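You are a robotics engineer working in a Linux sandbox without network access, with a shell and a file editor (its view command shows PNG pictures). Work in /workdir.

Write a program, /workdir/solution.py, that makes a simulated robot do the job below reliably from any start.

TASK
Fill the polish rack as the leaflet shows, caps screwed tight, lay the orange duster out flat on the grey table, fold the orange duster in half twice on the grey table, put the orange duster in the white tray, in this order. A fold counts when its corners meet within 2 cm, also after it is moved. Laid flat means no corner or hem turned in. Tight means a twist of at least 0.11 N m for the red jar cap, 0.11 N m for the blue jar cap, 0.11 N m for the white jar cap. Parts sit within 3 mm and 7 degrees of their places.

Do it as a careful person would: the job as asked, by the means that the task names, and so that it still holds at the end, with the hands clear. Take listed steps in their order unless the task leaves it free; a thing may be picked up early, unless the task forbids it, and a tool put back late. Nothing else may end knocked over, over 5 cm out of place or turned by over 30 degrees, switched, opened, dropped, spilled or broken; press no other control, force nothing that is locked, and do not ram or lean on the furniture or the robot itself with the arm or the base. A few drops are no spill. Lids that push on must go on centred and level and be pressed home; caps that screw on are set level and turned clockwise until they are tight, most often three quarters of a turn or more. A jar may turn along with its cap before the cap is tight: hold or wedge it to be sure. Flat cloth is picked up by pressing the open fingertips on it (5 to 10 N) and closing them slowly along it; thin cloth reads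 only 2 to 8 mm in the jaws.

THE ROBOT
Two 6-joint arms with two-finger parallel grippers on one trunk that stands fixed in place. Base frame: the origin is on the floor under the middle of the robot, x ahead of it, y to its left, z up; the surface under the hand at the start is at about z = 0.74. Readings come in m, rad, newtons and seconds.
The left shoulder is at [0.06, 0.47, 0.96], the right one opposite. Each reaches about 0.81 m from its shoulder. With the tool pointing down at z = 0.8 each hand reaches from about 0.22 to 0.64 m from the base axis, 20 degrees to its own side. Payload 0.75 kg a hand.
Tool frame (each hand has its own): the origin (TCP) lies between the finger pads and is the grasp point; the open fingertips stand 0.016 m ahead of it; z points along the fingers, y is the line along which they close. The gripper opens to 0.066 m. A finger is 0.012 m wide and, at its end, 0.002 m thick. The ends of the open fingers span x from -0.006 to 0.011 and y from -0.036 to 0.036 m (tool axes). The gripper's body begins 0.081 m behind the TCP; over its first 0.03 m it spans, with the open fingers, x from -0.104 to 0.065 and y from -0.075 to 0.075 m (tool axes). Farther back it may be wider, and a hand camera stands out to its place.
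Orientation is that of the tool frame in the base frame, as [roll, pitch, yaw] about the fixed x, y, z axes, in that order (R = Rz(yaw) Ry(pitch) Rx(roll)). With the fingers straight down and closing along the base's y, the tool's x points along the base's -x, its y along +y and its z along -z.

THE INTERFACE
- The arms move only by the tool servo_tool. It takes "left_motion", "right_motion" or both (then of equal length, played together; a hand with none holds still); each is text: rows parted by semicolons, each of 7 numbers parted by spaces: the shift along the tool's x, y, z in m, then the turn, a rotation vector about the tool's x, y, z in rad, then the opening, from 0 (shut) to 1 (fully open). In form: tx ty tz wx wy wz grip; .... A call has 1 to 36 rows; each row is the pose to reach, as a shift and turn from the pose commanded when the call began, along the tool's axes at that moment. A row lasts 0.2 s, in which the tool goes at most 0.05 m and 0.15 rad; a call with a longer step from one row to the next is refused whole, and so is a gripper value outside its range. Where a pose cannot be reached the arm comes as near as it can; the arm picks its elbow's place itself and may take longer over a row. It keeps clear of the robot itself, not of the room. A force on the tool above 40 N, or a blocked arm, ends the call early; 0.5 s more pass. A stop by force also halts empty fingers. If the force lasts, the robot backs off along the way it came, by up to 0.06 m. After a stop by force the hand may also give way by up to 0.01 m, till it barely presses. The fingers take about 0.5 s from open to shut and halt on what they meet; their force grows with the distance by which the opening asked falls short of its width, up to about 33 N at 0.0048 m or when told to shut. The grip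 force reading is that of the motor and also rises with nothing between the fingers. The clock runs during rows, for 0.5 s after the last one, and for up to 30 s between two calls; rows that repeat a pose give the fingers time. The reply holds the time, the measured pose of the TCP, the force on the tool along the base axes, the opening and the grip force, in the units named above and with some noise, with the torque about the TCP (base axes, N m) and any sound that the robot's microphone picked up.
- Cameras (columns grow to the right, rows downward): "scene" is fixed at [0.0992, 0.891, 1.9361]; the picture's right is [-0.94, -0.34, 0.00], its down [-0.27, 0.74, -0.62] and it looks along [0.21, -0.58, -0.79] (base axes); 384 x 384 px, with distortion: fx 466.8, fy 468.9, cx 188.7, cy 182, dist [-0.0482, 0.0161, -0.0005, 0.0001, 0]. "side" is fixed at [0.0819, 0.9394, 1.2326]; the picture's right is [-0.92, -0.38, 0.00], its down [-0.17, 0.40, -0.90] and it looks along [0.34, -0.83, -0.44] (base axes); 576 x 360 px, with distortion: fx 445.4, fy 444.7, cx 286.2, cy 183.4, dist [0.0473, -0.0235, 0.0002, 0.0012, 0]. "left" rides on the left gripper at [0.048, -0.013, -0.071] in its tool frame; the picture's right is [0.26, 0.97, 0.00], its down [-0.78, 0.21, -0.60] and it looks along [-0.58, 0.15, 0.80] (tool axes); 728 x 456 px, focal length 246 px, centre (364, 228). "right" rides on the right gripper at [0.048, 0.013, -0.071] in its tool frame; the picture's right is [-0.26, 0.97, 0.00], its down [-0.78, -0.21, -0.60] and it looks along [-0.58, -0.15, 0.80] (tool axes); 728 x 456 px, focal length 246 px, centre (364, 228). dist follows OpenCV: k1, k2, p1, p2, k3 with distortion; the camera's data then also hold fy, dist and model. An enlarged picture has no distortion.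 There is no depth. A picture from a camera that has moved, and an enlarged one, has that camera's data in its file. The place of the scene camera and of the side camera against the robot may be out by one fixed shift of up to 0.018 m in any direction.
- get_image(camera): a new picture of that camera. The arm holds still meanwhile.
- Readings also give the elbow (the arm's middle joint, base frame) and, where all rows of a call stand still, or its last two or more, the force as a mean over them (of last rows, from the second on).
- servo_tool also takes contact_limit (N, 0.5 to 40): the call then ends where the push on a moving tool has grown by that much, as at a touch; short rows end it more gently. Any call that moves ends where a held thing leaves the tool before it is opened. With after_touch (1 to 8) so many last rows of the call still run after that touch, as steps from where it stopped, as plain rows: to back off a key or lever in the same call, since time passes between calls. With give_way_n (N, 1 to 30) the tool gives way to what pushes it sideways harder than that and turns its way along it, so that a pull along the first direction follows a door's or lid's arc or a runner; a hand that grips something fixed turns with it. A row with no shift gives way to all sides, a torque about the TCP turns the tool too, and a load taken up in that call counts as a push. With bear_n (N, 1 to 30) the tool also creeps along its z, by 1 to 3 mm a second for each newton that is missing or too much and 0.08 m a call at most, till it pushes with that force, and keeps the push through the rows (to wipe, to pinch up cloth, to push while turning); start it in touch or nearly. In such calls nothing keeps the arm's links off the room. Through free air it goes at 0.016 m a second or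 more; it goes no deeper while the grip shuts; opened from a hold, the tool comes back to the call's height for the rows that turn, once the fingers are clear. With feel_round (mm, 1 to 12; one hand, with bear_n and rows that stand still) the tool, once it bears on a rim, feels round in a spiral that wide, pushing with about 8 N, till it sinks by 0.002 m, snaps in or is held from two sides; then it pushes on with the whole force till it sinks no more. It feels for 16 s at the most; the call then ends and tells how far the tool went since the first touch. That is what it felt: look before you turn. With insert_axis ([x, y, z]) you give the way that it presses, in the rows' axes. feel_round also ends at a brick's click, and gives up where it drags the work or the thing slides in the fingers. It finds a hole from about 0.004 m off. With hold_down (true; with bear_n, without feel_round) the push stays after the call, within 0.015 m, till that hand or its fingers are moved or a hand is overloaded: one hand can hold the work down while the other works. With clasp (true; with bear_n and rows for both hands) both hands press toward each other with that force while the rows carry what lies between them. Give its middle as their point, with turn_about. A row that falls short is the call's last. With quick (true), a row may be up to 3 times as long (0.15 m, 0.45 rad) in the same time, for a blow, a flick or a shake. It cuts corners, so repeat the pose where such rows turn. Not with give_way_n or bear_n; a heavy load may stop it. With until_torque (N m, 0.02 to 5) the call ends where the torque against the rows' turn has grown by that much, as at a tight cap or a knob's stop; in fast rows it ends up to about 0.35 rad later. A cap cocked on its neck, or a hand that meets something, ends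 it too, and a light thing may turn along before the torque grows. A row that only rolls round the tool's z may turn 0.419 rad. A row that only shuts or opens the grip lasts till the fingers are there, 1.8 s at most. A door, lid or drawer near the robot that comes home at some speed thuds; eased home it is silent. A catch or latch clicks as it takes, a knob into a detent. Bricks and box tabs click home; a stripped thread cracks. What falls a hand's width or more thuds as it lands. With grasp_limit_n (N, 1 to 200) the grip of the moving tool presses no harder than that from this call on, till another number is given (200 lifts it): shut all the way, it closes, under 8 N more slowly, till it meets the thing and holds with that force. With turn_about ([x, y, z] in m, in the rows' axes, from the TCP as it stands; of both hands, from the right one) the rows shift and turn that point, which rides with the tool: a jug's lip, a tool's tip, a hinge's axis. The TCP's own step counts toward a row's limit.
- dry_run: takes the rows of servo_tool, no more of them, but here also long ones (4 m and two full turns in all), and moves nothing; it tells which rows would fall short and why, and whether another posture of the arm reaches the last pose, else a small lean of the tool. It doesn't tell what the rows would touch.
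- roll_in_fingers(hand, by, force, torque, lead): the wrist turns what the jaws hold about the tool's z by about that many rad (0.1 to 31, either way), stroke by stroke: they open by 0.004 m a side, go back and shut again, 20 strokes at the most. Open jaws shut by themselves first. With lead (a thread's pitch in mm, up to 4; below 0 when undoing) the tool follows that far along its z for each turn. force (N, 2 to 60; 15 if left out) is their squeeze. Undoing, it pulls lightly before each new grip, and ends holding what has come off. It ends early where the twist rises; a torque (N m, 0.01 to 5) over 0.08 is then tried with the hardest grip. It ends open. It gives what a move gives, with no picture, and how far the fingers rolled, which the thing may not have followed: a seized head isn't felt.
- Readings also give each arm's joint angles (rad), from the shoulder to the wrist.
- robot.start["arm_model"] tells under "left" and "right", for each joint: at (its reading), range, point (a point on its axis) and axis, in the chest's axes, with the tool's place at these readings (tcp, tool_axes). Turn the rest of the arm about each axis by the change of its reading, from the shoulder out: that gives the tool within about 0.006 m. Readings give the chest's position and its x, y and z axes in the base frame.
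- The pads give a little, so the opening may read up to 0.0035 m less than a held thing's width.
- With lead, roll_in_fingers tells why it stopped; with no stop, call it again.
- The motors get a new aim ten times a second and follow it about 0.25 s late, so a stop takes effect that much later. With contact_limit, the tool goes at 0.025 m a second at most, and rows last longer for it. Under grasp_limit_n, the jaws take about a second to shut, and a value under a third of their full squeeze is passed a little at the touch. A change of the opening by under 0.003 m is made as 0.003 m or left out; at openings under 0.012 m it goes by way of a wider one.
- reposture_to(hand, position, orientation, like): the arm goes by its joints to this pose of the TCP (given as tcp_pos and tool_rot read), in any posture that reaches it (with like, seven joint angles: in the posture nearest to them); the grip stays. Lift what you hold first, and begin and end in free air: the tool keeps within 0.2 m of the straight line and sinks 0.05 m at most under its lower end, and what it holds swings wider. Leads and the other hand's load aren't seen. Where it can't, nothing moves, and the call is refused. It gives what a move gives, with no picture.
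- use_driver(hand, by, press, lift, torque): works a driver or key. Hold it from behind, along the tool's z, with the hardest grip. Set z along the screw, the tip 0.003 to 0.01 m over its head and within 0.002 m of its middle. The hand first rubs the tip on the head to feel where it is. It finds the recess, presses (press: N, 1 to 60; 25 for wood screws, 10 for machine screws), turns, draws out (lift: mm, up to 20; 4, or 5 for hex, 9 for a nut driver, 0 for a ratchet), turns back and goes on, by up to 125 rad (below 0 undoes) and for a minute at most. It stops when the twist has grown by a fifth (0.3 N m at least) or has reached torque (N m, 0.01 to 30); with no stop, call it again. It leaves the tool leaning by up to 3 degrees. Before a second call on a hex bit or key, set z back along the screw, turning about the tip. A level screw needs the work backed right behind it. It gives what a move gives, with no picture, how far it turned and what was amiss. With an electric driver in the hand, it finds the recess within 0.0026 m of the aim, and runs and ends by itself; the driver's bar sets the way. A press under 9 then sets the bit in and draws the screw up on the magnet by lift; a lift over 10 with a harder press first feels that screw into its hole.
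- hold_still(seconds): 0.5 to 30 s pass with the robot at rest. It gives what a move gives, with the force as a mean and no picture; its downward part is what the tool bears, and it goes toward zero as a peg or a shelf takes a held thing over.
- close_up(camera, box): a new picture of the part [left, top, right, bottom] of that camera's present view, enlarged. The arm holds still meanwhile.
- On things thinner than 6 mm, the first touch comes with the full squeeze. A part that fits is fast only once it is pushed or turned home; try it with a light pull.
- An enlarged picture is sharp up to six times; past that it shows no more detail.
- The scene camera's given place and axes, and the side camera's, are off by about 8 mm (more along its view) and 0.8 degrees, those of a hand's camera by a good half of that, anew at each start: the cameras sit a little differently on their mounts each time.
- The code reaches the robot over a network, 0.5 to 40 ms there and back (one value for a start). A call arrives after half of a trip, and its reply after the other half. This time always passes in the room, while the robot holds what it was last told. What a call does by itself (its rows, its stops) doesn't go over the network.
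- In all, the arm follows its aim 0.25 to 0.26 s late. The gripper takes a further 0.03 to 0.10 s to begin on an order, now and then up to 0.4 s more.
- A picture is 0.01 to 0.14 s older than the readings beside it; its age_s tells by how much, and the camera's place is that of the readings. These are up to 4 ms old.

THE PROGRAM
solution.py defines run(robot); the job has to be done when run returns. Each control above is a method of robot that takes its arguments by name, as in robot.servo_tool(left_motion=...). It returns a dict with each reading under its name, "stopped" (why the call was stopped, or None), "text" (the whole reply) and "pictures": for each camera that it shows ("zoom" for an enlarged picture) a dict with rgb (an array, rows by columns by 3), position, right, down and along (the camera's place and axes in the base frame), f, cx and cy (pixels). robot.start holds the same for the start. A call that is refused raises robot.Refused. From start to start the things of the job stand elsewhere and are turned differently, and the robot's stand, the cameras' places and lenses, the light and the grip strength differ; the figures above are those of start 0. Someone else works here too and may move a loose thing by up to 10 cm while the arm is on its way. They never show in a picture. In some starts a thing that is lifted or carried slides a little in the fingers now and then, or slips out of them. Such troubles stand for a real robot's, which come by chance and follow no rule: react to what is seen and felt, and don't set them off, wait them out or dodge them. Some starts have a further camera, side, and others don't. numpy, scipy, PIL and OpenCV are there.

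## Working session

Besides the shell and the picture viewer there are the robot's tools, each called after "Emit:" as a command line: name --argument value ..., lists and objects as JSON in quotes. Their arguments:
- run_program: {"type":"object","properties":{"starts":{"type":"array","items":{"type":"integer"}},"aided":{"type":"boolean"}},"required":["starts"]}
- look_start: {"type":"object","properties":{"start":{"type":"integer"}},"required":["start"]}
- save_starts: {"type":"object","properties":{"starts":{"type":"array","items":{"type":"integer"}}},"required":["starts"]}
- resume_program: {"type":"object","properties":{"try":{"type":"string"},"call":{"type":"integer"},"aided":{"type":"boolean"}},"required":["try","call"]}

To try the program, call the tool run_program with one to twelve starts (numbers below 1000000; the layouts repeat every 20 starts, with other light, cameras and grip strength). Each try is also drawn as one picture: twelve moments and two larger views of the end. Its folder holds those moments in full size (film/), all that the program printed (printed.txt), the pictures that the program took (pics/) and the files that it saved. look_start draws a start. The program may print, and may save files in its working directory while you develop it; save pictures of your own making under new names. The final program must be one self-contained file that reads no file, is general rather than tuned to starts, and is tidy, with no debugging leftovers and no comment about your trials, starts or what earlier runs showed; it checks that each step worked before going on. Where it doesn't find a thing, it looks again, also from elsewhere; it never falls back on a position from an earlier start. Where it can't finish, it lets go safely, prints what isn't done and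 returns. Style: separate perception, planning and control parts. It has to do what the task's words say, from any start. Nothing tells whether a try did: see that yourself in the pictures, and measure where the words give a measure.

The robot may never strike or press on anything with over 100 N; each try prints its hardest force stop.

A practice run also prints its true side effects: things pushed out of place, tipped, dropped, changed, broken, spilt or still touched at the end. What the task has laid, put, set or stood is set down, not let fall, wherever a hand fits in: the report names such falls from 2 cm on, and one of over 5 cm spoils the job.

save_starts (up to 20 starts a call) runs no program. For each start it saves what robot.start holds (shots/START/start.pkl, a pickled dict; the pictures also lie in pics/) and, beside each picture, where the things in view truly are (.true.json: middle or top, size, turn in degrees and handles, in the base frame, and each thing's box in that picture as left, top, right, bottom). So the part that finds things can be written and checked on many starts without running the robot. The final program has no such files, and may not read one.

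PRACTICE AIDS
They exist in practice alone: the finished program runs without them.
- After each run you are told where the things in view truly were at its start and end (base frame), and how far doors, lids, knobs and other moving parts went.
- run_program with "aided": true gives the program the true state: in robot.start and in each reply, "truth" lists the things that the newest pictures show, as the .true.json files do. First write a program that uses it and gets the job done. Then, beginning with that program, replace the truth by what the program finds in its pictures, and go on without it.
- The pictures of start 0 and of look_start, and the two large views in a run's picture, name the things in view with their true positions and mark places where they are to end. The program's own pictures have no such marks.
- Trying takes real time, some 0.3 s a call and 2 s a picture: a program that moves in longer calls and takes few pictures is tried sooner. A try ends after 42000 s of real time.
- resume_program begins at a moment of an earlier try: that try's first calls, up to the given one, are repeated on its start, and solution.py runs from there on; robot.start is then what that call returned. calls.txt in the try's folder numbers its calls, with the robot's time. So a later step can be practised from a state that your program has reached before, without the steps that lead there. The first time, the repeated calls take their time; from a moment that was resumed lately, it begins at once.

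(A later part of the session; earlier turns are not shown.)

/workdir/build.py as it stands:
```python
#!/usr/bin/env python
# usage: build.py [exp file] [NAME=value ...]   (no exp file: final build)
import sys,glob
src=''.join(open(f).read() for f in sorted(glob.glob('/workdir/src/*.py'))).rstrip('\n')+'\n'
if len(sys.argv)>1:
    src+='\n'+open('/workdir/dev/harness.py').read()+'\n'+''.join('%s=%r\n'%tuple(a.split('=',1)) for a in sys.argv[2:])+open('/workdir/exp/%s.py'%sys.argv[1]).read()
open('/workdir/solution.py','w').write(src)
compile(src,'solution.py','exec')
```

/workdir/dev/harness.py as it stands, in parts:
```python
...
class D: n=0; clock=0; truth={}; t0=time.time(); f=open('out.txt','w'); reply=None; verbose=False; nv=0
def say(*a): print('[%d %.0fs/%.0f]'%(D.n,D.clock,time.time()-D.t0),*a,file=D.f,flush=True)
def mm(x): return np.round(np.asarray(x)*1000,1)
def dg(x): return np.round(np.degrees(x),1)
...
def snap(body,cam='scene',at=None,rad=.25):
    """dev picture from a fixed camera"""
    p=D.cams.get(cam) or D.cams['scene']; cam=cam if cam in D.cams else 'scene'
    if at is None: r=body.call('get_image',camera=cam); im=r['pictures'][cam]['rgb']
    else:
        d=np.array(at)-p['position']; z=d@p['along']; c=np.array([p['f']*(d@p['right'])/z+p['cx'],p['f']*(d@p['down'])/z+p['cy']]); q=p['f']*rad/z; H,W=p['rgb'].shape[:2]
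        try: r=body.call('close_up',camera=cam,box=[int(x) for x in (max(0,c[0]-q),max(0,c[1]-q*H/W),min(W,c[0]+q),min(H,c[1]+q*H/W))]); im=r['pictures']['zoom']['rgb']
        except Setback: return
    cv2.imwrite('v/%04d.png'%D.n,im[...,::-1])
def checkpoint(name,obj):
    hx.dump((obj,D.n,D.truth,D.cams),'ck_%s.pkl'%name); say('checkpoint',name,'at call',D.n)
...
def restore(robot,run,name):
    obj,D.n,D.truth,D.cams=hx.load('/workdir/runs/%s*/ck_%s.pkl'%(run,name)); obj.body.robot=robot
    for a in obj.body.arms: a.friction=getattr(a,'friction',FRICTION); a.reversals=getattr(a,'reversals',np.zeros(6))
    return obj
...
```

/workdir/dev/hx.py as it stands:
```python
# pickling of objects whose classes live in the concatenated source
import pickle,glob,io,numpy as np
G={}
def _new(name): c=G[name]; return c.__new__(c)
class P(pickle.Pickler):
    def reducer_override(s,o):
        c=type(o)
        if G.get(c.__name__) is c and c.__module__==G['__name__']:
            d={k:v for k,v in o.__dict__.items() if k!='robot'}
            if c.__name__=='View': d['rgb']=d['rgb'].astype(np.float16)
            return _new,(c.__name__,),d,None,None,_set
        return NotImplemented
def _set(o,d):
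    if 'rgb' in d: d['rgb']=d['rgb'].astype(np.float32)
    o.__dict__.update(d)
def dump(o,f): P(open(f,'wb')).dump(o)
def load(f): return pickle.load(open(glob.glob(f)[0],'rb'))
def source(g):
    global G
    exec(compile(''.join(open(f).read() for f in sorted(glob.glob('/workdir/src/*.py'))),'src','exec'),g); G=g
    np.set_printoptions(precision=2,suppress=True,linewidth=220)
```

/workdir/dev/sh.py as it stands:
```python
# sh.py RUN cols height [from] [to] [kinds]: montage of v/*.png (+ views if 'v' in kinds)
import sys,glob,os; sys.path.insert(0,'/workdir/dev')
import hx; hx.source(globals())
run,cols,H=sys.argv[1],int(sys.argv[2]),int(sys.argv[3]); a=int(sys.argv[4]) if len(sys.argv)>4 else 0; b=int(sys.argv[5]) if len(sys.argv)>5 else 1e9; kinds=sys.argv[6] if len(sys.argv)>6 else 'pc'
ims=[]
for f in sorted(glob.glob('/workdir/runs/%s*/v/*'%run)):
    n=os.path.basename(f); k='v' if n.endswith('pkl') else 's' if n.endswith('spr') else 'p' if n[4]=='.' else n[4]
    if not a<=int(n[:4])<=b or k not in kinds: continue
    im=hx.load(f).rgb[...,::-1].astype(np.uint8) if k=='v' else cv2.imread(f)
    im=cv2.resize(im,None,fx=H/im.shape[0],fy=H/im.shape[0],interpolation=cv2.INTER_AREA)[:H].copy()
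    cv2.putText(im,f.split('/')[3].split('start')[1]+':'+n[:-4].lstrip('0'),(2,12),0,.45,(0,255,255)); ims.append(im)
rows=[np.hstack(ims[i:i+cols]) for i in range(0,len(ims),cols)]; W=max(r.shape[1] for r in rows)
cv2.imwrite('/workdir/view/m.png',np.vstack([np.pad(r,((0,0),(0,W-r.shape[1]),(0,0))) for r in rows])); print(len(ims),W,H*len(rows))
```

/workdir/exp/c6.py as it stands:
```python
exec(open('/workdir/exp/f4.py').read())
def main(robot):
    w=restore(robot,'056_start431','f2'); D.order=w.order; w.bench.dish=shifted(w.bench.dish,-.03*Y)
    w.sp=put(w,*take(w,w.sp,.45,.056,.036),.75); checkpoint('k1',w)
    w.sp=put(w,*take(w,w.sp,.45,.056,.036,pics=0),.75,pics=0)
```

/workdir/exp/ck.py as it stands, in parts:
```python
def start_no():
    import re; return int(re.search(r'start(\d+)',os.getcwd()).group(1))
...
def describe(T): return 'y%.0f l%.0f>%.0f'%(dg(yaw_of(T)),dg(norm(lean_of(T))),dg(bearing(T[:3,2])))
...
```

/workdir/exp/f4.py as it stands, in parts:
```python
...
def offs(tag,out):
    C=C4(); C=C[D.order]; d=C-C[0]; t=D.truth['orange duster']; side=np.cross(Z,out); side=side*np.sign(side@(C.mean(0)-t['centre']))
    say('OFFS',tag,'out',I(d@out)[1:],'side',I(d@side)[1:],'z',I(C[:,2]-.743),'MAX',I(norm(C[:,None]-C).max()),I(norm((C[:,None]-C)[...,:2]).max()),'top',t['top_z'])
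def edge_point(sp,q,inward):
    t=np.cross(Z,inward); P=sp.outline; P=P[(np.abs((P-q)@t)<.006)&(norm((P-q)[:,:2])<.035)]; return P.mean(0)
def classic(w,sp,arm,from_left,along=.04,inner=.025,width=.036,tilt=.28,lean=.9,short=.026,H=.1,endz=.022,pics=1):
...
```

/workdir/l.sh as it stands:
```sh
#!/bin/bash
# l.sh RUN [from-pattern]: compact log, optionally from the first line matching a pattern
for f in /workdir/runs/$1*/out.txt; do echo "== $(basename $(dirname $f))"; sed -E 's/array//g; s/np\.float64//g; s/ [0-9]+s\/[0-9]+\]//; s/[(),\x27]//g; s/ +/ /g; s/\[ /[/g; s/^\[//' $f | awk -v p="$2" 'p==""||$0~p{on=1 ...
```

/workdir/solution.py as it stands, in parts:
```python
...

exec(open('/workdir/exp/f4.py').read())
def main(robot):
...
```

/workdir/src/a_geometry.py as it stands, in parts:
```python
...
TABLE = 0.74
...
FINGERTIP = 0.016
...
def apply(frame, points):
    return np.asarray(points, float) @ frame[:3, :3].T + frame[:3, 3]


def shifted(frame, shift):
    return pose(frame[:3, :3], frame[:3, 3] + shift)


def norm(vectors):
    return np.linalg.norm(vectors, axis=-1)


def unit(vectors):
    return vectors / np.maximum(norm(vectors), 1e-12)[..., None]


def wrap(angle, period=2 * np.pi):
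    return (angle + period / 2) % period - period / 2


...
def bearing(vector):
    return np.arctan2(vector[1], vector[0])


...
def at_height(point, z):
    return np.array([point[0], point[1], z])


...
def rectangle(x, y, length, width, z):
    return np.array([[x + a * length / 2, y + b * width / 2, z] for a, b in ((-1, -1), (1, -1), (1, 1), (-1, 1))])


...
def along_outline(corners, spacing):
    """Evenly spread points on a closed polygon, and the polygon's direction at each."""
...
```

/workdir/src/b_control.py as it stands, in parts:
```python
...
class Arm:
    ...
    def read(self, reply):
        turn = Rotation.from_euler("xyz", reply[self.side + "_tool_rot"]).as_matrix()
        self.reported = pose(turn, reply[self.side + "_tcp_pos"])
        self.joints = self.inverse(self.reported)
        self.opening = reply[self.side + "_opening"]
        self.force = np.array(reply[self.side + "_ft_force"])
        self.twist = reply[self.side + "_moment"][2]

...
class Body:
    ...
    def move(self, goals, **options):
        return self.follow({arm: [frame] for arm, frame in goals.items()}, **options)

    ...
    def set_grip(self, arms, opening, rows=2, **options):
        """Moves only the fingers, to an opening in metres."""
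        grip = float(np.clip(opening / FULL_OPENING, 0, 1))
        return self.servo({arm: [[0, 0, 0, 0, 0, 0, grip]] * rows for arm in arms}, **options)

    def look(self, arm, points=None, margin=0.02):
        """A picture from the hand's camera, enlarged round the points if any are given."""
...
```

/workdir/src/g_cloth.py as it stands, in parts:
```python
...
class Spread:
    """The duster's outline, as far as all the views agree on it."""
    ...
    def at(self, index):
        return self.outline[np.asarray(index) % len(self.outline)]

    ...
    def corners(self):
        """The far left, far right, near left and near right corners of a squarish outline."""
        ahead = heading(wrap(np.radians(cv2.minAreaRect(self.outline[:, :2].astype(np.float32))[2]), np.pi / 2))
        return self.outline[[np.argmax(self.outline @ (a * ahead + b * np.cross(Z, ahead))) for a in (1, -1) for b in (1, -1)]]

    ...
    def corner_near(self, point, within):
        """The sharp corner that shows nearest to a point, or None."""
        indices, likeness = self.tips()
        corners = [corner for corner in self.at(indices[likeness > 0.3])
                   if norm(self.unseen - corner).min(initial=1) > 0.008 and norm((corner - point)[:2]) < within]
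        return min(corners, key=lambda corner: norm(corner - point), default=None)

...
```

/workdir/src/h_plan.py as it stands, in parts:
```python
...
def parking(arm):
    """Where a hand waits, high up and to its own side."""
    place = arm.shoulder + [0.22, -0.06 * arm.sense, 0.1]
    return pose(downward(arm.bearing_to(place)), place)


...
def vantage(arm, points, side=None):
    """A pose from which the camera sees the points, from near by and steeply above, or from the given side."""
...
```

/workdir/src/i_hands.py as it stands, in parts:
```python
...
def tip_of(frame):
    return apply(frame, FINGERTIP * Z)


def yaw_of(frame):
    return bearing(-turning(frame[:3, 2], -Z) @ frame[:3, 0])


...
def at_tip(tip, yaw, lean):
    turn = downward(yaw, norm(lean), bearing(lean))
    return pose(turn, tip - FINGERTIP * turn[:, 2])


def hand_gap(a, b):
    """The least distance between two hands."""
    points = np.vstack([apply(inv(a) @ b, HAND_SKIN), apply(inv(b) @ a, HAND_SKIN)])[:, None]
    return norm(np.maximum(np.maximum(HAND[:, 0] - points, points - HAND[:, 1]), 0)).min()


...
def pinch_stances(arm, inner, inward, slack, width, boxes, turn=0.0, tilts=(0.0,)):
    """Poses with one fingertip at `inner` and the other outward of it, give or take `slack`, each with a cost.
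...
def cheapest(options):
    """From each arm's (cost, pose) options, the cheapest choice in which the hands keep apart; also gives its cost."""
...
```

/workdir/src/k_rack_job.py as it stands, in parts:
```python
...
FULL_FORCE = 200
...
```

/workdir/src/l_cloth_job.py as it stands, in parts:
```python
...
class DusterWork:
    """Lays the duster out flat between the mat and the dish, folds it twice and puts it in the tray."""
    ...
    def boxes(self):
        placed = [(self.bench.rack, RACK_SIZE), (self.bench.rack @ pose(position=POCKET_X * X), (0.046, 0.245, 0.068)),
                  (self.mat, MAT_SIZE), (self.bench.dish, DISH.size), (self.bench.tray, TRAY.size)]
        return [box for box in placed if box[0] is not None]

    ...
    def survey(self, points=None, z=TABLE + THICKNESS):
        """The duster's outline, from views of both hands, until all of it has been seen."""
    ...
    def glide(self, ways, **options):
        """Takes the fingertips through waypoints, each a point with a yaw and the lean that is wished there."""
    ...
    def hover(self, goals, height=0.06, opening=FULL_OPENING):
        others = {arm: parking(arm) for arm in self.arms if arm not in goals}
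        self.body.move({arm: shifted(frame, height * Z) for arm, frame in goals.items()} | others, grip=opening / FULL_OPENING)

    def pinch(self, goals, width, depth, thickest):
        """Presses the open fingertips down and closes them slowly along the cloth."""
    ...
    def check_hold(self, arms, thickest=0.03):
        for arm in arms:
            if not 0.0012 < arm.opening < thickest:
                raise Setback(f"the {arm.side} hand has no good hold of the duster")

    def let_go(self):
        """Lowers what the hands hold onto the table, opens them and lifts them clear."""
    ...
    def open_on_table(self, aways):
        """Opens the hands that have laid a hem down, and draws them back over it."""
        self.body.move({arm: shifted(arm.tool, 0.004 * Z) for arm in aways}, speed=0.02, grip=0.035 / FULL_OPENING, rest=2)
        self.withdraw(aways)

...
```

Emit:
resume_program --try "056_start431" --call 188 --aided true

```text
start 431: the program ran to its end; ended at 462 s after 0 calls; force stops 0; side effects: wash tub was pushed out of place; picture: runs/057_start431/film.png
truly, at the start (base frame, m): coarse compound jar middle [0.485, 0.348, 0.773], turned -90.0 degrees; fine compound jar middle [0.485, 0.286, 0.773], turned -90.0 degrees; finish compound jar middle [0.356, 0.437, 0.77], turned 83.0 degrees; rough sanding block middle [0.45, 0.193, 0.774], turned -90.0 degrees; smooth sanding block middle [0.45, 0.239, 0.774], turned -90.0 degrees; red jar cap middle [0.415, 0.286, 0.753], turned 90.0 degrees; blue jar cap middle [0.415, 0.41, 0.753], turned 90.0 degrees; white jar cap middle [0.415, 0.348, 0.753], turned 90.0 degrees; orange duster middle [0.405, -0.29, 0.764], its own corners [[0.418, -0.272, 0.747],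 [0.478, -0.351, 0.75], [0.454, -0.255, 0.789], [0.313, -0.179, 0.782]], 32% lying open; grey table top [0.648, -0.005, 0.74], turned -90.0 degrees; linen tray top [0.695, -0.361, 0.744], turned -99.0 degrees; blue dish middle [0.432, -0.297, 0.755], turned -90.0 degrees; hard rubber board middle [0.51, 0.305, 0.743], turned -90.0 degrees; beech polish rack middle [0.58, 0.305, 0.759], turned -90.0 degrees; white tray middle [0.695, -0.361, 0.752], turned -99.0 degrees
truly, at the end (base frame, m): coarse compound jar middle [0.485, 0.348, 0.773], turned -90.0 degrees; fine compound jar middle [0.485, 0.286, 0.773], turned -90.0 degrees; finish compound jar middle [0.356, 0.437, 0.77], turned 83.0 degrees; rough sanding block middle [0.45, 0.193, 0.774], turned -90.0 degrees; smooth sanding block middle [0.45, 0.239, 0.774], turned -90.0 degrees; red jar cap middle [0.415, 0.286, 0.753], turned 90.0 degrees; blue jar cap middle [0.415, 0.41, 0.753], turned 90.0 degrees; white jar cap middle [0.415, 0.348, 0.753], turned 90.0 degrees; orange duster middle [0.392, -0.093, 0.752], its own corners [[0.466, -0.149, 0.759], [0.469, -0.17, 0.751], [0.454, -0.142, 0.746], [0.447, -0.143, 0.743]], 30% lying open; grey table top [0.648, -0.005, 0.74], turned -90.0 degrees; linen tray top [0.695, -0.361, 0.744], turned -99.0 degrees; blue dish middle [0.431, -0.355, 0.755], turned -91.0 degrees; hard rubber board middle [0.51, 0.305, 0.743], turned -90.0 degrees; beech polish rack middle [0.58, 0.305, 0.759], turned -90.0 degrees
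```

```bash
cd /workdir; for r in 057; do ./l.sh $r | grep -v survey | cut -c1-200; done; python dev/sh.py '057' 3 300 0 999 p
```

```text
== 057_start431
188 EXC Setbackthe right hand cannot pinch at [0.4 -0.1 0.8] [main 2104 take 30 pinch_stances 1333]Traceback (most recent call last):
  File "/workdir/dev/sh.py", line 12, in <module>
    rows=[np.hstack(ims[i:i+cols]) for i in range(0,len(ims),cols)]; W=max(r.shape[1] for r in rows)
                                                                       ~~~^^^^^^^^^^^^^^^^^^^^^^^^^^
ValueError: max() iterable argument is empty
```

```bash
cd /workdir && sed -i 's/-.005\*Y/-.03*Y/' exp/c6.py && ./build.py c6
```

```text
(no output)
```

Emit:
resume_program --try "056_start431" --call 188 --aided true

```text
start 431: the program ran to its end; ended at 547 s after 38 calls; force stops 0; side effects: wash tub was pushed out of place; picture: runs/058_start431/film.png
truly, at the start (base frame, m): coarse compound jar middle [0.485, 0.348, 0.773], turned -90.0 degrees; fine compound jar middle [0.485, 0.286, 0.773], turned -90.0 degrees; finish compound jar middle [0.356, 0.437, 0.77], turned 83.0 degrees; rough sanding block middle [0.45, 0.193, 0.774], turned -90.0 degrees; smooth sanding block middle [0.45, 0.239, 0.774], turned -90.0 degrees; red jar cap middle [0.415, 0.286, 0.753], turned 90.0 degrees; blue jar cap middle [0.415, 0.41, 0.753], turned 90.0 degrees; white jar cap middle [0.415, 0.348, 0.753], turned 90.0 degrees; orange duster middle [0.405, -0.29, 0.764], its own corners [[0.418, -0.272, 0.747], [0.478, -0.351, 0.75], [0.454, -0.255, 0.789], [0.313, -0.179, 0.782]], 32% lying open; grey table top [0.648, -0.005, 0.74], turned -90.0 degrees; linen tray top [0.695, -0.361, 0.744], turned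 -99.0 degrees; blue dish middle [0.432, -0.297, 0.755], turned -90.0 degrees; hard rubber board middle [0.51, 0.305, 0.743], turned -90.0 degrees; beech polish rack middle [0.58, 0.305, 0.759], turned -90.0 degrees; white tray middle [0.695, -0.361, 0.752], turned -99.0 degrees
truly, at the end (base frame, m): coarse compound jar middle [0.485, 0.348, 0.773], turned -90.0 degrees; fine compound jar middle [0.485, 0.286, 0.773], turned -90.0 degrees; finish compound jar middle [0.356, 0.437, 0.77], turned 83.0 degrees; rough sanding block middle [0.45, 0.193, 0.774], turned -90.0 degrees; smooth sanding block middle [0.45, 0.239, 0.774], turned -90.0 degrees; red jar cap middle [0.415, 0.286, 0.753], turned 90.0 degrees; blue jar cap middle [0.415, 0.41, 0.753], turned 90.0 degrees; white jar cap middle [0.415, 0.348, 0.753], turned 90.0 degrees; orange duster middle [0.411, -0.075, 0.753], its own corners [[0.526, -0.022, 0.766], [0.467, -0.177, 0.76], [0.452, -0.16, 0.747], [0.444, -0.15, 0.743]], 35% lying open; grey table top [0.648, -0.005, 0.74], turned -90.0 degrees; linen tray top [0.695, -0.361, 0.744], turned -99.0 degrees; blue dish middle [0.431, -0.355, 0.755], turned -91.0 degrees
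```

```bash
cd /workdir; for r in 058; do ./l.sh $r | grep -v survey | cut -c1-200; done; python dev/sh.py '058' 3 300 0 999 p 2>&1 | tail -1
```

```text
== 058_start431
196 y5 l26>95 open [2.7 2.3]
199 end [y5 l39>95 [427 -156 762] 2.3]
206 OFFS put out [0 9 -135] side [8 23 72] z [0 5 21 0] MAX 154 153 top 0.783
207 checkpoint k1 at call 207
214 y3 l26>93 open [7. 5.9]
216 end [y2 l39>93 [429 -146 763] 5.9]
226 OFFS put out [10 28 -124] side [8 22 88] z [0 4 17 23] MAX 166 166 top 0.785
3 1449 300
```

View /workdir/view/m.png

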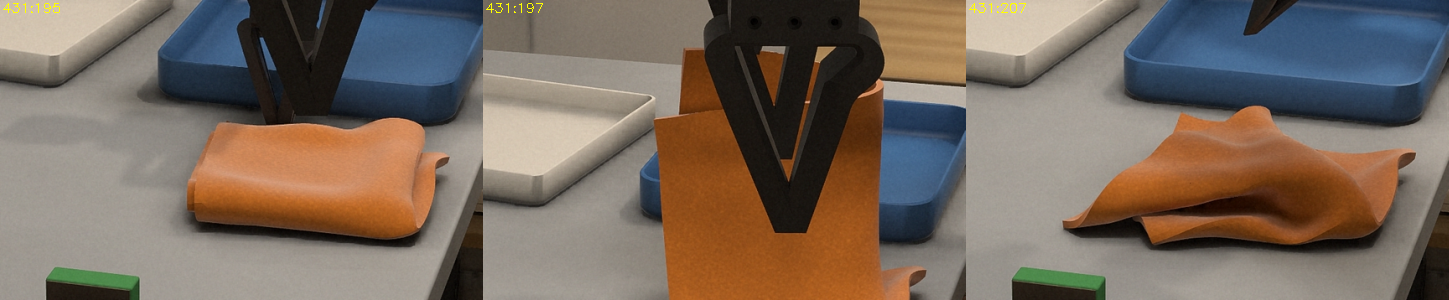

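```bash
cd /workdir
cat > exp/f5.py <<'E'
exec(open('/workdir/exp/f4.py').read())
def cfold(w,sp,along=.06,inner=.023,width=.034,tilt=.28,lam=.8,lean=.85,short=.02,endz=.024,H=.085,x0=.33,side=0,pics=1):
    arm,eye=w.left,w.right; FL,FR,NL,NR=sp.corners(); u=unit(FR+NR-FL-NL); e=np.cross(u,Z)
    rt,rb,lb,lt=w.lay; D.order=w.order=[rb,rt,lt,lb]
    q=at_height(edge_point(sp,FL+along*e,u),TABLE); turn=wrap(np.pi-bearing(u))
    G=cheapest({arm:pinch_stances(arm,q+inner*u,u,0,width,w.boxes(),turn,(tilt,))})[0]; w.hover(G)
    w.pinch(G,width,.004,.008); p=at_height(tip_of(arm.tool),TABLE); yaw=yaw_of(arm.tool); o=arm.opening; held=(p-FL)@e
    w.glide({arm:[(p+d*u+z*Z,yaw,tilt*u) for d,z in((.01,.06),(.05,.16),(.08,.3))]},speed=.15); w.check_hold([arm]); say(describe(G[arm]),'open',mm([o,arm.opening]),'held',I(held))
    s=np.array([x0,w.mat[1,3]-.145-.115,TABLE]); yaw+=turn
    w.glide({arm:[(s+.3*Z,yaw,lam*X)]},speed=.12,rest=3)
    if pics: snap(w.body,'side',s+.14*Z,.25)
    w.glide({arm:[(s+d*X+z*Z,yaw,lam*X) for d,z in((.01,.27),(.07,.235),(.125,.195),(.17,.155),(.2,.125))]},speed=.1)
    if pics: snap(w.body,'side',s+.1*X+.05*Z,.2)
    guess=s+[.03,-along,0]; V=vantage(eye,guess+rectangle(.02,0,.14,.1,0),-Y); say('gap',I(hand_gap(V,arm.tool))); w.body.move({eye:V},grip=1,rest=1)
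    s2=Spread([w.body.look(eye)],TABLE+.006); C=s2.corner_near(guess,.08); k=np.argmin(norm(s2.outline-C)); d=unit(s2.at(k+40)-s2.at(k+8)); left=np.cross(Z,d)
    say('corner',I(C-guess),'dir',dg(bearing(d)),'a',I(C4()[rt]-C4()[rb])); w.body.move({eye:parking(eye)})
    p0=tip_of(arm.tool); p1=at_height(C+(held+side)*left+short*d,TABLE+endz)
    def way(ss): return {arm:[(at_height(p0+s*(p1-p0),p1[2]+(p0[2]-p1[2])*np.sqrt(1-s**1.5)),yaw+s*bearing(d),(lam+s*(lean-lam))*d) for s in ss]}
    w.glide(way([.25,.5,.7,.85,.95]),speed=.1); w.glide(way([1]),speed=.05)
    if pics: snap(w.body,'side',C+.06*d+.06*left,.15)
    w.open_on_table({arm:-d}); sp=w.survey(along_outline(rectangle(*(C+.065*d+.06*left)[:2],.17,.17,TABLE),.04)[0],TABLE+.012); offs('fold2',-d)
    if pics: snap(w.body,'side',C+.06*d+.06*left,.15)
    return sp
E
cat > exp/c6.py <<'E'
exec(open('/workdir/exp/f5.py').read())
def main(robot):
    w=restore(robot,{431:'053',435:'054'}[start_no()]+'_start%d'%start_no(),'f1')
    w.sp=cfold(w,w.sp); checkpoint('f2',w)
E
./build.py c6
```

```text
(no output)
```

Emit:
resume_program --try "053_start431" --call 169 --aided true

```text
start 431: the program ran to its end; ended at 481 s after 24 calls; force stops 0; side effects: wash tub was pushed out of place; picture: runs/059_start431/film.png
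truly, at the start (base frame, m): coarse compound jar middle [0.485, 0.348, 0.773], turned -90.0 degrees; fine compound jar middle [0.485, 0.286, 0.773], turned -90.0 degrees; finish compound jar middle [0.356, 0.437, 0.77], turned 83.0 degrees; rough sanding block middle [0.45, 0.193, 0.774], turned -90.0 degrees; smooth sanding block middle [0.45, 0.239, 0.774], turned -90.0 degrees; red jar cap middle [0.415, 0.286, 0.753], turned 90.0 degrees; blue jar cap middle [0.415, 0.41, 0.753], turned 90.0 degrees; white jar cap middle [0.415, 0.348, 0.753], turned 90.0 degrees; orange duster middle [0.405, -0.29, 0.764], its own corners [[0.418, -0.272, 0.747], [0.478, -0.351, 0.75], [0.454, -0.255, 0.789], [0.313, -0.179, 0.782]], 32% lying open; grey table top [0.648, -0.005, 0.74], turned -90.0 degrees; linen tray top [0.695, -0.361, 0.744], turned -99.0 degrees; blue dish middle [0.432, -0.297, 0.755], turned -90.0 degrees; hard rubber board middle [0.51, 0.305, 0.743], turned -90.0 degrees; beech polish rack middle [0.58, 0.305, 0.759], turned -90.0 degrees; white tray middle [0.695, -0.361, 0.752], turned -99.0 degrees
truly, at the end (base frame, m): coarse compound jar middle [0.485, 0.348, 0.773], turned -90.0 degrees; fine compound jar middle [0.485, 0.286, 0.773], turned -90.0 degrees; finish compound jar middle [0.356, 0.437, 0.77], turned 83.0 degrees; rough sanding block middle [0.45, 0.193, 0.774], turned -90.0 degrees; smooth sanding block middle [0.45, 0.239, 0.774], turned -90.0 degrees; red jar cap middle [0.415, 0.286, 0.753], turned 90.0 degrees; blue jar cap middle [0.415, 0.41, 0.753], turned 90.0 degrees; white jar cap middle [0.415, 0.348, 0.753], turned 90.0 degrees; orange duster middle [0.424, 0.059, 0.753], its own corners [[0.374, -0.004, 0.757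], [0.355, -0.013, 0.756], [0.356, -0.014, 0.743], [0.371, 0.023, 0.743]], 27% lying open; grey table top [0.648, -0.005, 0.74], turned -90.0 degrees; linen tray top [0.695, -0.361, 0.744], turned -99.0 degrees; hard rubber board middle [0.51, 0.305, 0.743], turned -90.0 degrees; beech polish rack middle [0.58, 0.305, 0.759], turned -90.0 degrees; blue dish middle [0.431, -0.355, 0.755], turned -91.0 degrees; polish leaflet middle [0.875, -0.005, 0.873], turned -90.0 degrees
```

```bash
cd /workdir; for r in 059; do ./l.sh $r | grep -v survey | cut -c1-200; done; python dev/sh.py '059' 4 260 0 999 p 2>&1 | tail -1
```

```text
== 059_start431
175 y-2 l16>-92 open [7. 4.3] held 59
179 gap 5
181 corner [-7 4 6] dir 5.4 a [-16 -37 0]
185 end [y-85 l49>6 [367 47 764] 4.3]
192 OFFS fold2 out [18 19 0] side [35 34 27] z [0 0 13 14] MAX 41 40 top 0.787
193 checkpoint f2 at call 193
4 1672 260
```

View /workdir/view/m.png

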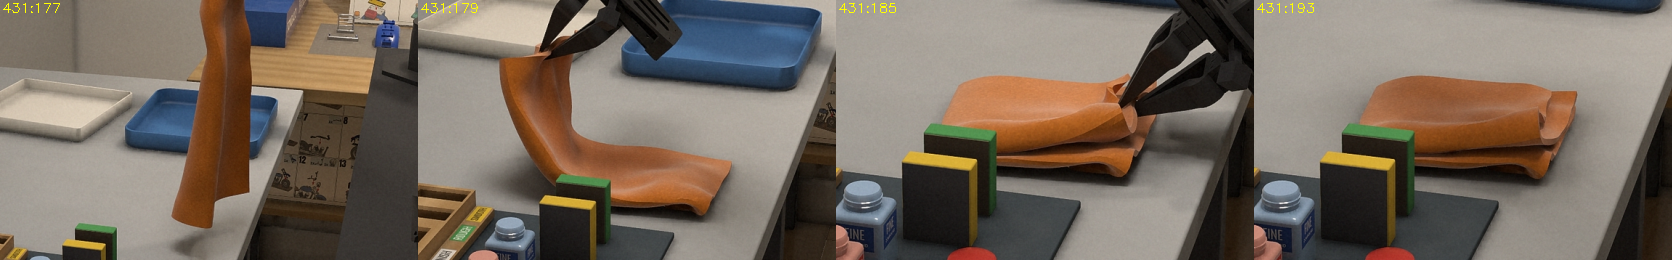

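```bash
cd /workdir
cat > exp/c6.py <<'E'
exec(open('/workdir/exp/f5.py').read())
def main(robot):
    w=restore(robot,{431:'053',435:'054'}[start_no()]+'_start%d'%start_no(),'f1')
    w.sp=classic(w,w.sp,w.left,True,along=ALONG,lean=.2,inner=INNER,width=WIDTH,tilt=TILT); checkpoint('f2',w)
E
./build.py c6 ALONG=.1 INNER=.025 WIDTH=.04 TILT=.3
```

```text
(no output)
```

Emit:
resume_program --try "053_start431" --call 169 --aided true

```text
start 431: the program ran to its end; ended at 431 s after 0 calls; force stops 0; side effects: wash tub was pushed out of place; picture: runs/060_start431/film.png
truly, at the start (base frame, m): coarse compound jar middle [0.485, 0.348, 0.773], turned -90.0 degrees; fine compound jar middle [0.485, 0.286, 0.773], turned -90.0 degrees; finish compound jar middle [0.356, 0.437, 0.77], turned 83.0 degrees; rough sanding block middle [0.45, 0.193, 0.774], turned -90.0 degrees; smooth sanding block middle [0.45, 0.239, 0.774], turned -90.0 degrees; red jar cap middle [0.415, 0.286, 0.753], turned 90.0 degrees; blue jar cap middle [0.415, 0.41, 0.753], turned 90.0 degrees; white jar cap middle [0.415, 0.348, 0.753], turned 90.0 degrees; orange duster middle [0.405, -0.29, 0.764], its own corners [[0.418, -0.272, 0.747], [0.478, -0.351, 0.75], [0.454, -0.255, 0.789], [0.313, -0.179, 0.782]], 32% lying open; grey table top [0.648, -0.005, 0.74], turned -90.0 degrees; linen tray top [0.695, -0.361, 0.744], turned -99.0 degrees; blue dish middle [0.432, -0.297, 0.755], turned -90.0 degrees; hard rubber board middle [0.51, 0.305, 0.743], turned -90.0 degrees; beech polish rack middle [0.58, 0.305, 0.759], turned -90.0 degrees; white tray middle [0.695, -0.361, 0.752], turned -99.0 degrees
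truly, at the end (base frame, m): coarse compound jar middle [0.485, 0.348, 0.773], turned -90.0 degrees; fine compound jar middle [0.485, 0.286, 0.773], turned -90.0 degrees; finish compound jar middle [0.356, 0.437, 0.77], turned 83.0 degrees; rough sanding block middle [0.45, 0.193, 0.774], turned -90.0 degrees; smooth sanding block middle [0.45, 0.239, 0.774], turned -90.0 degrees; red jar cap middle [0.415, 0.286, 0.753], turned 90.0 degrees; blue jar cap middle [0.415, 0.41, 0.753], turned 90.0 degrees; white jar cap middle [0.415, 0.348, 0.753], turned 90.0 degrees; orange duster middle [0.384, -0.014, 0.748], its own corners [[0.442, 0.123, 0.744], [0.45, 0.122, 0.746], [0.445, -0.151, 0.755], [0.438, -0.152, 0.743]], 49% lying open; grey table top [0.648, -0.005, 0.74], turned -90.0 degrees; linen tray top [0.695, -0.361, 0.744], turned -99.0 degrees; blue dish middle [0.431, -0.355, 0.755], turned -91.0 degrees; hard rubber board middle [0.51, 0.305, 0.743], turned -90.0 degrees; beech polish rack middle [0.58, 0.305, 0.759], turned -90.0 degrees
```

```bash
cd /workdir && ./build.py c6 ALONG=.05 INNER=.026 WIDTH=.036 TILT=.5
```

```text
(no output)
```

Emit:
resume_program --try "053_start431" --call 169 --aided true

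```text
start 431: the program ran to its end; ended at 431 s after 0 calls; force stops 0; side effects: wash tub was pushed out of place; picture: runs/061_start431/film.png
truly, at the start (base frame, m): coarse compound jar middle [0.485, 0.348, 0.773], turned -90.0 degrees; fine compound jar middle [0.485, 0.286, 0.773], turned -90.0 degrees; finish compound jar middle [0.356, 0.437, 0.77], turned 83.0 degrees; rough sanding block middle [0.45, 0.193, 0.774], turned -90.0 degrees; smooth sanding block middle [0.45, 0.239, 0.774], turned -90.0 degrees; red jar cap middle [0.415, 0.286, 0.753], turned 90.0 degrees; blue jar cap middle [0.415, 0.41, 0.753], turned 90.0 degrees; white jar cap middle [0.415, 0.348, 0.753], turned 90.0 degrees; orange duster middle [0.405, -0.29, 0.764], its own corners [[0.418, -0.272, 0.747], [0.478, -0.351, 0.75], [0.454, -0.255, 0.789], [0.313, -0.179, 0.782]], 32% lying open; grey table top [0.648, -0.005, 0.74], turned -90.0 degrees; linen tray top [0.695, -0.361, 0.744], turned -99.0 degrees; blue dish middle [0.432, -0.297, 0.755], turned -90.0 degrees; hard rubber board middle [0.51, 0.305, 0.743], turned -90.0 degrees; beech polish rack middle [0.58, 0.305, 0.759], turned -90.0 degrees; white tray middle [0.695, -0.361, 0.752], turned -99.0 degrees
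truly, at the end (base frame, m): coarse compound jar middle [0.485, 0.348, 0.773], turned -90.0 degrees; fine compound jar middle [0.485, 0.286, 0.773], turned -90.0 degrees; finish compound jar middle [0.356, 0.437, 0.77], turned 83.0 degrees; rough sanding block middle [0.45, 0.193, 0.774], turned -90.0 degrees; smooth sanding block middle [0.45, 0.239, 0.774], turned -90.0 degrees; red jar cap middle [0.415, 0.286, 0.753], turned 90.0 degrees; blue jar cap middle [0.415, 0.41, 0.753], turned 90.0 degrees; white jar cap middle [0.415, 0.348, 0.753], turned 90.0 degrees; orange duster middle [0.384, -0.014, 0.748], its own corners [[0.442, 0.123, 0.744], [0.45, 0.122, 0.746], [0.445, -0.151, 0.755], [0.438, -0.152, 0.743]], 49% lying open; grey table top [0.648, -0.005, 0.74], turned -90.0 degrees; linen tray top [0.695, -0.361, 0.744], turned -99.0 degrees; blue dish middle [0.431, -0.355, 0.755], turned -91.0 degrees; hard rubber board middle [0.51, 0.305, 0.743], turned -90.0 degrees; beech polish rack middle [0.58, 0.305, 0.759], turned -90.0 degrees
```

```bash
cd /workdir; for r in 060 061; do ./l.sh $r | grep -v survey | cut -c1-200; done; python dev/sh.py '06[01]' 4 260 0 999 p 2>&1 | tail -1
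```

```text
== 060_start431
169 EXC UFuncTypeError<ufunc multiply> dtype<U2 dtypefloat64 None [main 2108 classic 10]
== 061_start431
169 EXC UFuncTypeError<ufunc multiply> dtype<U3 dtypefloat64 None [main 2108 classic 10]
ValueError: max() iterable argument is empty
```

```bash
cd /workdir && grep -n "argv" build.py; sed -i 's/along=ALONG,lean=.2,inner=INNER,width=WIDTH,tilt=TILT/**eval("dict(%s)"%P)/' exp/c6.py && ./build.py c6 P=along=.1,inner=.025,width=.04,tilt=.3,lean=.2 && grep -n "^P *=" solution.py
```

```text
5:if len(sys.argv)>1:
6:    src+='\n'+open('/workdir/dev/harness.py').read()+'\n'+''.join('%s=%r\n'%tuple(a.split('=',1)) for a in sys.argv[2:])+open('/workdir/exp/%s.py'%sys.argv[1]).read()
2101:P='along=.1,inner=.025,width=.04,tilt=.3,lean=.2'
```

Emit:
resume_program --try "053_start431" --call 169 --aided true

```text
start 431: the program ran to its end; ended at 461 s after 20 calls; force stops 0; side effects: wash tub was pushed out of place; picture: runs/062_start431/film.png
truly, at the start (base frame, m): coarse compound jar middle [0.485, 0.348, 0.773], turned -90.0 degrees; fine compound jar middle [0.485, 0.286, 0.773], turned -90.0 degrees; finish compound jar middle [0.356, 0.437, 0.77], turned 83.0 degrees; rough sanding block middle [0.45, 0.193, 0.774], turned -90.0 degrees; smooth sanding block middle [0.45, 0.239, 0.774], turned -90.0 degrees; red jar cap middle [0.415, 0.286, 0.753], turned 90.0 degrees; blue jar cap middle [0.415, 0.41, 0.753], turned 90.0 degrees; white jar cap middle [0.415, 0.348, 0.753], turned 90.0 degrees; orange duster middle [0.405, -0.29, 0.764], its own corners [[0.418, -0.272, 0.747], [0.478, -0.351, 0.75], [0.454, -0.255, 0.789], [0.313, -0.179, 0.782]], 32% lying open; grey table top [0.648,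 -0.005, 0.74], turned -90.0 degrees; linen tray top [0.695, -0.361, 0.744], turned -99.0 degrees; blue dish middle [0.432, -0.297, 0.755], turned -90.0 degrees; hard rubber board middle [0.51, 0.305, 0.743], turned -90.0 degrees; beech polish rack middle [0.58, 0.305, 0.759], turned -90.0 degrees; white tray middle [0.695, -0.361, 0.752], turned -99.0 degrees
truly, at the end (base frame, m): coarse compound jar middle [0.485, 0.348, 0.773], turned -90.0 degrees; fine compound jar middle [0.485, 0.286, 0.773], turned -90.0 degrees; finish compound jar middle [0.356, 0.437, 0.77], turned 83.0 degrees; rough sanding block middle [0.45, 0.193, 0.774], turned -90.0 degrees; smooth sanding block middle [0.45, 0.239, 0.774], turned -90.0 degrees; red jar cap middle [0.415, 0.286, 0.753], turned 90.0 degrees; blue jar cap middle [0.415, 0.41, 0.753], turned 90.0 degrees; white jar cap middle [0.415, 0.348, 0.753], turned 90.0 degrees; orange duster middle [0.385, -0.076, 0.754], its own corners [[0.451, -0.125, 0.757], [0.372, -0.1, 0.753], [0.445, -0.144, 0.755], [0.437, -0.144, 0.743]], 26% lying open; grey table top [0.648, -0.005, 0.74], turned -90.0 degrees; linen tray top [0.695, -0.361, 0.744], turned -99.0 degrees; blue dish middle [0.431, -0.355, 0.755], turned -91.0 degrees; hard rubber board middle [0.51, 0.305, 0.743], turned -90.0 degrees; beech polish rack middle [0.58, 0.305, 0.759], turned -90.0 degrees
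```

```bash
cd /workdir && ./build.py c6 P=along=.05,inner=.026,width=.036,tilt=.5,lean=.2
```

```text
(no output)
```

Emit:
resume_program --try "053_start431" --call 169 --aided true

```text
start 431: the program ran to its end; ended at 462 s after 21 calls; force stops 0; side effects: wash tub was pushed out of place; picture: runs/063_start431/film.png
truly, at the start (base frame, m): coarse compound jar middle [0.485, 0.348, 0.773], turned -90.0 degrees; fine compound jar middle [0.485, 0.286, 0.773], turned -90.0 degrees; finish compound jar middle [0.356, 0.437, 0.77], turned 83.0 degrees; rough sanding block middle [0.45, 0.193, 0.774], turned -90.0 degrees; smooth sanding block middle [0.45, 0.239, 0.774], turned -90.0 degrees; red jar cap middle [0.415, 0.286, 0.753], turned 90.0 degrees; blue jar cap middle [0.415, 0.41, 0.753], turned 90.0 degrees; white jar cap middle [0.415, 0.348, 0.753], turned 90.0 degrees; orange duster middle [0.405, -0.29, 0.764], its own corners [[0.418, -0.272, 0.747], [0.478, -0.351, 0.75], [0.454, -0.255, 0.789], [0.313, -0.179, 0.782]], 32% lying open; grey table top [0.648, -0.005, 0.74], turned -90.0 degrees; linen tray top [0.695, -0.361, 0.744], turned -99.0 degrees; blue dish middle [0.432, -0.297, 0.755], turned -90.0 degrees; hard rubber board middle [0.51, 0.305, 0.743], turned -90.0 degrees; beech polish rack middle [0.58, 0.305, 0.759], turned -90.0 degrees; white tray middle [0.695, -0.361, 0.752], turned -99.0 degrees
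truly, at the end (base frame, m): coarse compound jar middle [0.485, 0.348, 0.773], turned -90.0 degrees; fine compound jar middle [0.485, 0.286, 0.773], turned -90.0 degrees; finish compound jar middle [0.356, 0.437, 0.77], turned 83.0 degrees; rough sanding block middle [0.45, 0.193, 0.774], turned -90.0 degrees; smooth sanding block middle [0.45, 0.239, 0.774], turned -90.0 degrees; red jar cap middle [0.415, 0.286, 0.753], turned 90.0 degrees; blue jar cap middle [0.415, 0.41, 0.753], turned 90.0 degrees; white jar cap middle [0.415, 0.348, 0.753], turned 90.0 degrees; orange duster middle [0.387, -0.083, 0.752], its own corners [[0.453, -0.131, 0.762], [0.46, -0.149, 0.762], [0.45, -0.144, 0.747], [0.442, -0.145, 0.743]], 28% lying open; grey table top [0.648, -0.005, 0.74], turned -90.0 degrees; linen tray top [0.695, -0.361, 0.744], turned -99.0 degrees; blue dish middle [0.431, -0.355, 0.755], turned -91.0 degrees; hard rubber board middle [0.51, 0.305, 0.743], turned -90.0 degrees; beech polish rack middle [0.58, 0.305, 0.759], turned -90.0 degrees; white tray middle [0.695, -0.361, 0.752], turned -99.0 degrees
```

```bash
cd /workdir; for r in 062 063; do ./l.sh $r | grep -v survey | cut -c1-200; done; python dev/sh.py '06[23]' 4 260 0 999 p 2>&1 | tail -1
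```

```text
== 062_start431
170 y-2 l17>-92
174 open 7.4
176 corner [2 -1 -1] true [-1 4 0]
181 end [y-2 l21>-49 [340 -125 760] 3.9]
188 OFFS fold2 out [0 -42 -19] side [8 -66 13] z [0 12 10 14] MAX 85 85 top 0.779
189 checkpoint f2 at call 189
== 063_start431
170 y-2 l29>-92
175 open 6.6
177 corner [2 -5 -1] true [0 0 0]
182 end [y-1 l32>-53 [392 -133 766] 3.9]
189 OFFS fold2 out [-1 3 -14] side [8 18 11] z [0 4 19 19] MAX 26 19 top 0.778
190 checkpoint f2 at call 190
4 1672 260
```

View /workdir/view/m.png

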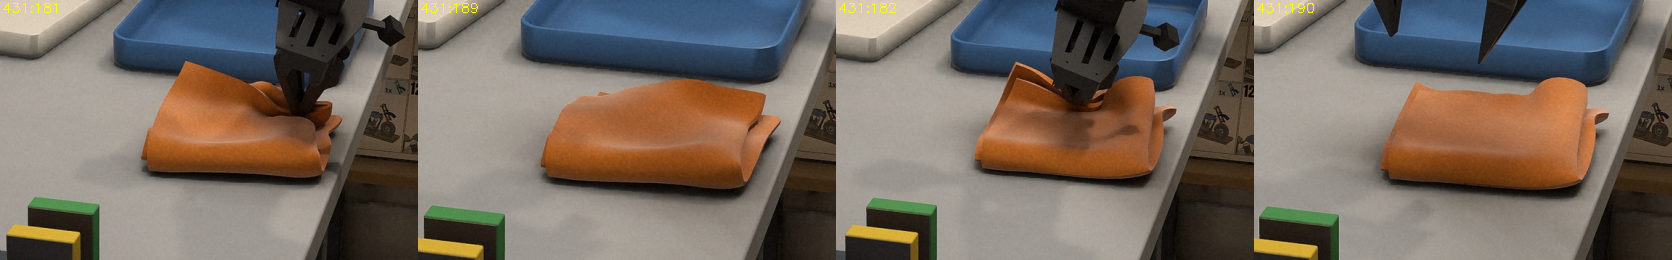

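```bash
cd /workdir
cat > exp/p1.py <<'E'
exec(open('/workdir/exp/f5.py').read())
DusterWork.open_on_table=_oot
def probe(w,arm,inner,width,tilt,along=.022,scoop=0):
    sp=strip(w); FL,FR,NL,NR=sp.corners(); rt,rb,lb,lt=w.lay; S,S2,t,b=(FL,FR,lt,lb) if arm is w.left else (FR,FL,rt,rb)
    u=unit(S2-S); e=np.cross(Z,u); e*=-np.sign(e[0]); q=at_height(edge_point(sp,S+along*e,u),TABLE); out=[]
    def rec(pic=0):
        snap(w.body,'side',q+.02*Z,.07)
        if not pic: os.remove('v/%04d.png'%D.n)
        C=C4(); out.append([I([-(C[t]-C[b])@u,C[t,2]-C[b,2],C[b,2]-.743]),round(arm.opening*1000,1)])
    if scoop:
        yaw=0; lean=tilt*u; T=at_tip(q,yaw+bearing(u)+np.pi/2*arm.sense*-1,lean); low=min(apply(T,[[0,y,FINGERTIP] for y in(-width/2,width/2)]),key=lambda p:p[2]); T=shifted(T,q-.012*u-low); w.hover({arm:T},.05,width)
        w.body.move({arm:shifted(T,.01*Z)},speed=.08); w.body.move({arm:shifted(T,-.003*Z)},speed=.04,pressing=True); rec()
        w.body.move({arm:shifted(T,-.003*Z+scoop*u)},speed=.03,pressing=True); rec(1); w.body.set_grip([arm],0,3,grasp_limit_n=FULL_FORCE)
    else:
        G=cheapest({arm:pinch_stances(arm,q+inner*u,u,0,width,w.boxes(),0,(tilt,))})[0]; w.hover(G); rec(); w.pinch(G,width,.004,.03)
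    rec(1); p=tip_of(arm.tool); yaw=yaw_of(arm.tool)
    w.glide({arm:[(p+.03*u+.07*Z,yaw,0*u)]},speed=.1); rec(1)
    w.glide({arm:[(p+.012*u+.045*Z,yaw,.4*u),(at_height(p,TABLE+.018),yaw,.75*u)]},speed=.08); w.open_on_table({arm:-u}); rec()
    say(arm.side[0],inner,width,tilt,scoop,out)
def strip(w): return w.survey(along_outline(rectangle(.39,w.mat[1,3]-.315,.18,.32,TABLE),.05)[0],TABLE+.008)
def main(robot):
    w=restore(robot,'053_start431','f1'); w.bench.dish=None
    for a in ((w.left,.024,.034,.28),(w.left,.02,.032,.55),(w.left,0,.04,.9,.022,.04),(w.left,.03,.045,.28),(w.left,0,.03,.75,.022,.035)):
        try: probe(w,*a)
        except Setback as e: say(e); w.let_go()
E
./build.py p1
```

```text
(no output)
```

Emit:
resume_program --try "053_start431" --call 169 --aided true

```text
start 431: the program ran to its end; ended at 558 s after 82 calls; force stops 2, the hardest at 40 N; side effects: wash tub was pushed out of place; picture: runs/064_start431/film.png
truly, at the start (base frame, m): coarse compound jar middle [0.485, 0.348, 0.773], turned -90.0 degrees; fine compound jar middle [0.485, 0.286, 0.773], turned -90.0 degrees; finish compound jar middle [0.356, 0.437, 0.77], turned 83.0 degrees; rough sanding block middle [0.45, 0.193, 0.774], turned -90.0 degrees; smooth sanding block middle [0.45, 0.239, 0.774], turned -90.0 degrees; red jar cap middle [0.415, 0.286, 0.753], turned 90.0 degrees; blue jar cap middle [0.415, 0.41, 0.753], turned 90.0 degrees; white jar cap middle [0.415, 0.348, 0.753], turned 90.0 degrees; orange duster middle [0.405, -0.29, 0.764], its own corners [[0.418, -0.272, 0.747], [0.478, -0.351, 0.75], [0.454, -0.255, 0.789], [0.313, -0.179, 0.782]], 32% lying open; grey table top [0.648, -0.005, 0.74], turned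 -90.0 degrees; linen tray top [0.695, -0.361, 0.744], turned -99.0 degrees; blue dish middle [0.432, -0.297, 0.755], turned -90.0 degrees; hard rubber board middle [0.51, 0.305, 0.743], turned -90.0 degrees; beech polish rack middle [0.58, 0.305, 0.759], turned -90.0 degrees; white tray middle [0.695, -0.361, 0.752], turned -99.0 degrees
truly, at the end (base frame, m): coarse compound jar middle [0.485, 0.348, 0.773], turned -90.0 degrees; fine compound jar middle [0.49, 0.294, 0.773], turned -98.0 degrees; finish compound jar middle [0.356, 0.437, 0.77], turned 83.0 degrees; rough sanding block middle [0.469, 0.187, 0.755], turned 14.0 degrees; smooth sanding block middle [0.458, 0.256, 0.755], turned 14.0 degrees; red jar cap middle [0.415, 0.286, 0.753], turned 90.0 degrees; blue jar cap middle [0.415, 0.41, 0.753], turned 90.0 degrees; white jar cap middle [0.415, 0.348, 0.753], turned 90.0 degrees; orange duster middle [0.389, 0.001, 0.747], its own corners [[0.456, 0.136, 0.743], [0.46, 0.14, 0.748], [0.452, -0.134, 0.755], [0.445, -0.135, 0.743]], 51% lying open; grey table top [0.648, -0.005, 0.74], turned -90.0 degrees; linen tray top [0.695, -0.361, 0.744], turned -99.0 degrees; hard rubber board middle [0.51, 0.305, 0.743], turned -90.0 degrees; beech polish rack middle [0.58, 0.305, 0.759], turned -90.0 degrees; blue dish middle [0.431, -0.355, 0.755], turned -91.0 degrees; polish leaflet middle [0.875, -0.005, 0.873], turned -90.0 degrees
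```

```bash
cd /workdir; for r in 064; do ./l.sh $r | grep -v survey | cut -c1-200; done; python dev/sh.py '064' 4 220 0 999 p 2>&1 | tail -1
```

```text
== 064_start431
187 l 0.024 0.034 0.28 0 [[[-1 2 1] 65.9] [[10 18 -1] 5.1] [[2 20 66] 3.9] [[6 3 0] 35.1]]
191 the left hand cannot pinch at [0.4 0.1 0.7]
201 call servo_tool {} stopped in row 3 left hand: the force on the tool passed its limit at 40 N the readings are from after the stop; the commanded pose is now the measured one []
203 call servo_tool {} stopped in row 8 left hand: the force on the tool passed its limit at 40 N the readings are from after the stop; the commanded pose is now the measured one []
212 l 0 0.04 0.9 0.04 [[[6 3 0] 38.6] [[0 2 0] 38.6] [[5 3 0] 0.0] [[5 3 0] 0.0] [[4 3 0] 35.1]]
231 l 0.03 0.045 0.28 0 [[[4 3 0] 65.9] [[8 13 0] 8.2] [[-3 15 67] 5.5] [[5 4 0] 35.1]]
251 l 0 0.03 0.75 0.035 [[[5 4 0] 27.3] [[1 7 -1] 28.5] [[0 7 -1] 0.0] [[4 5 0] 0.0] [[4 5 0] 35.1]]
10 1416 660
```

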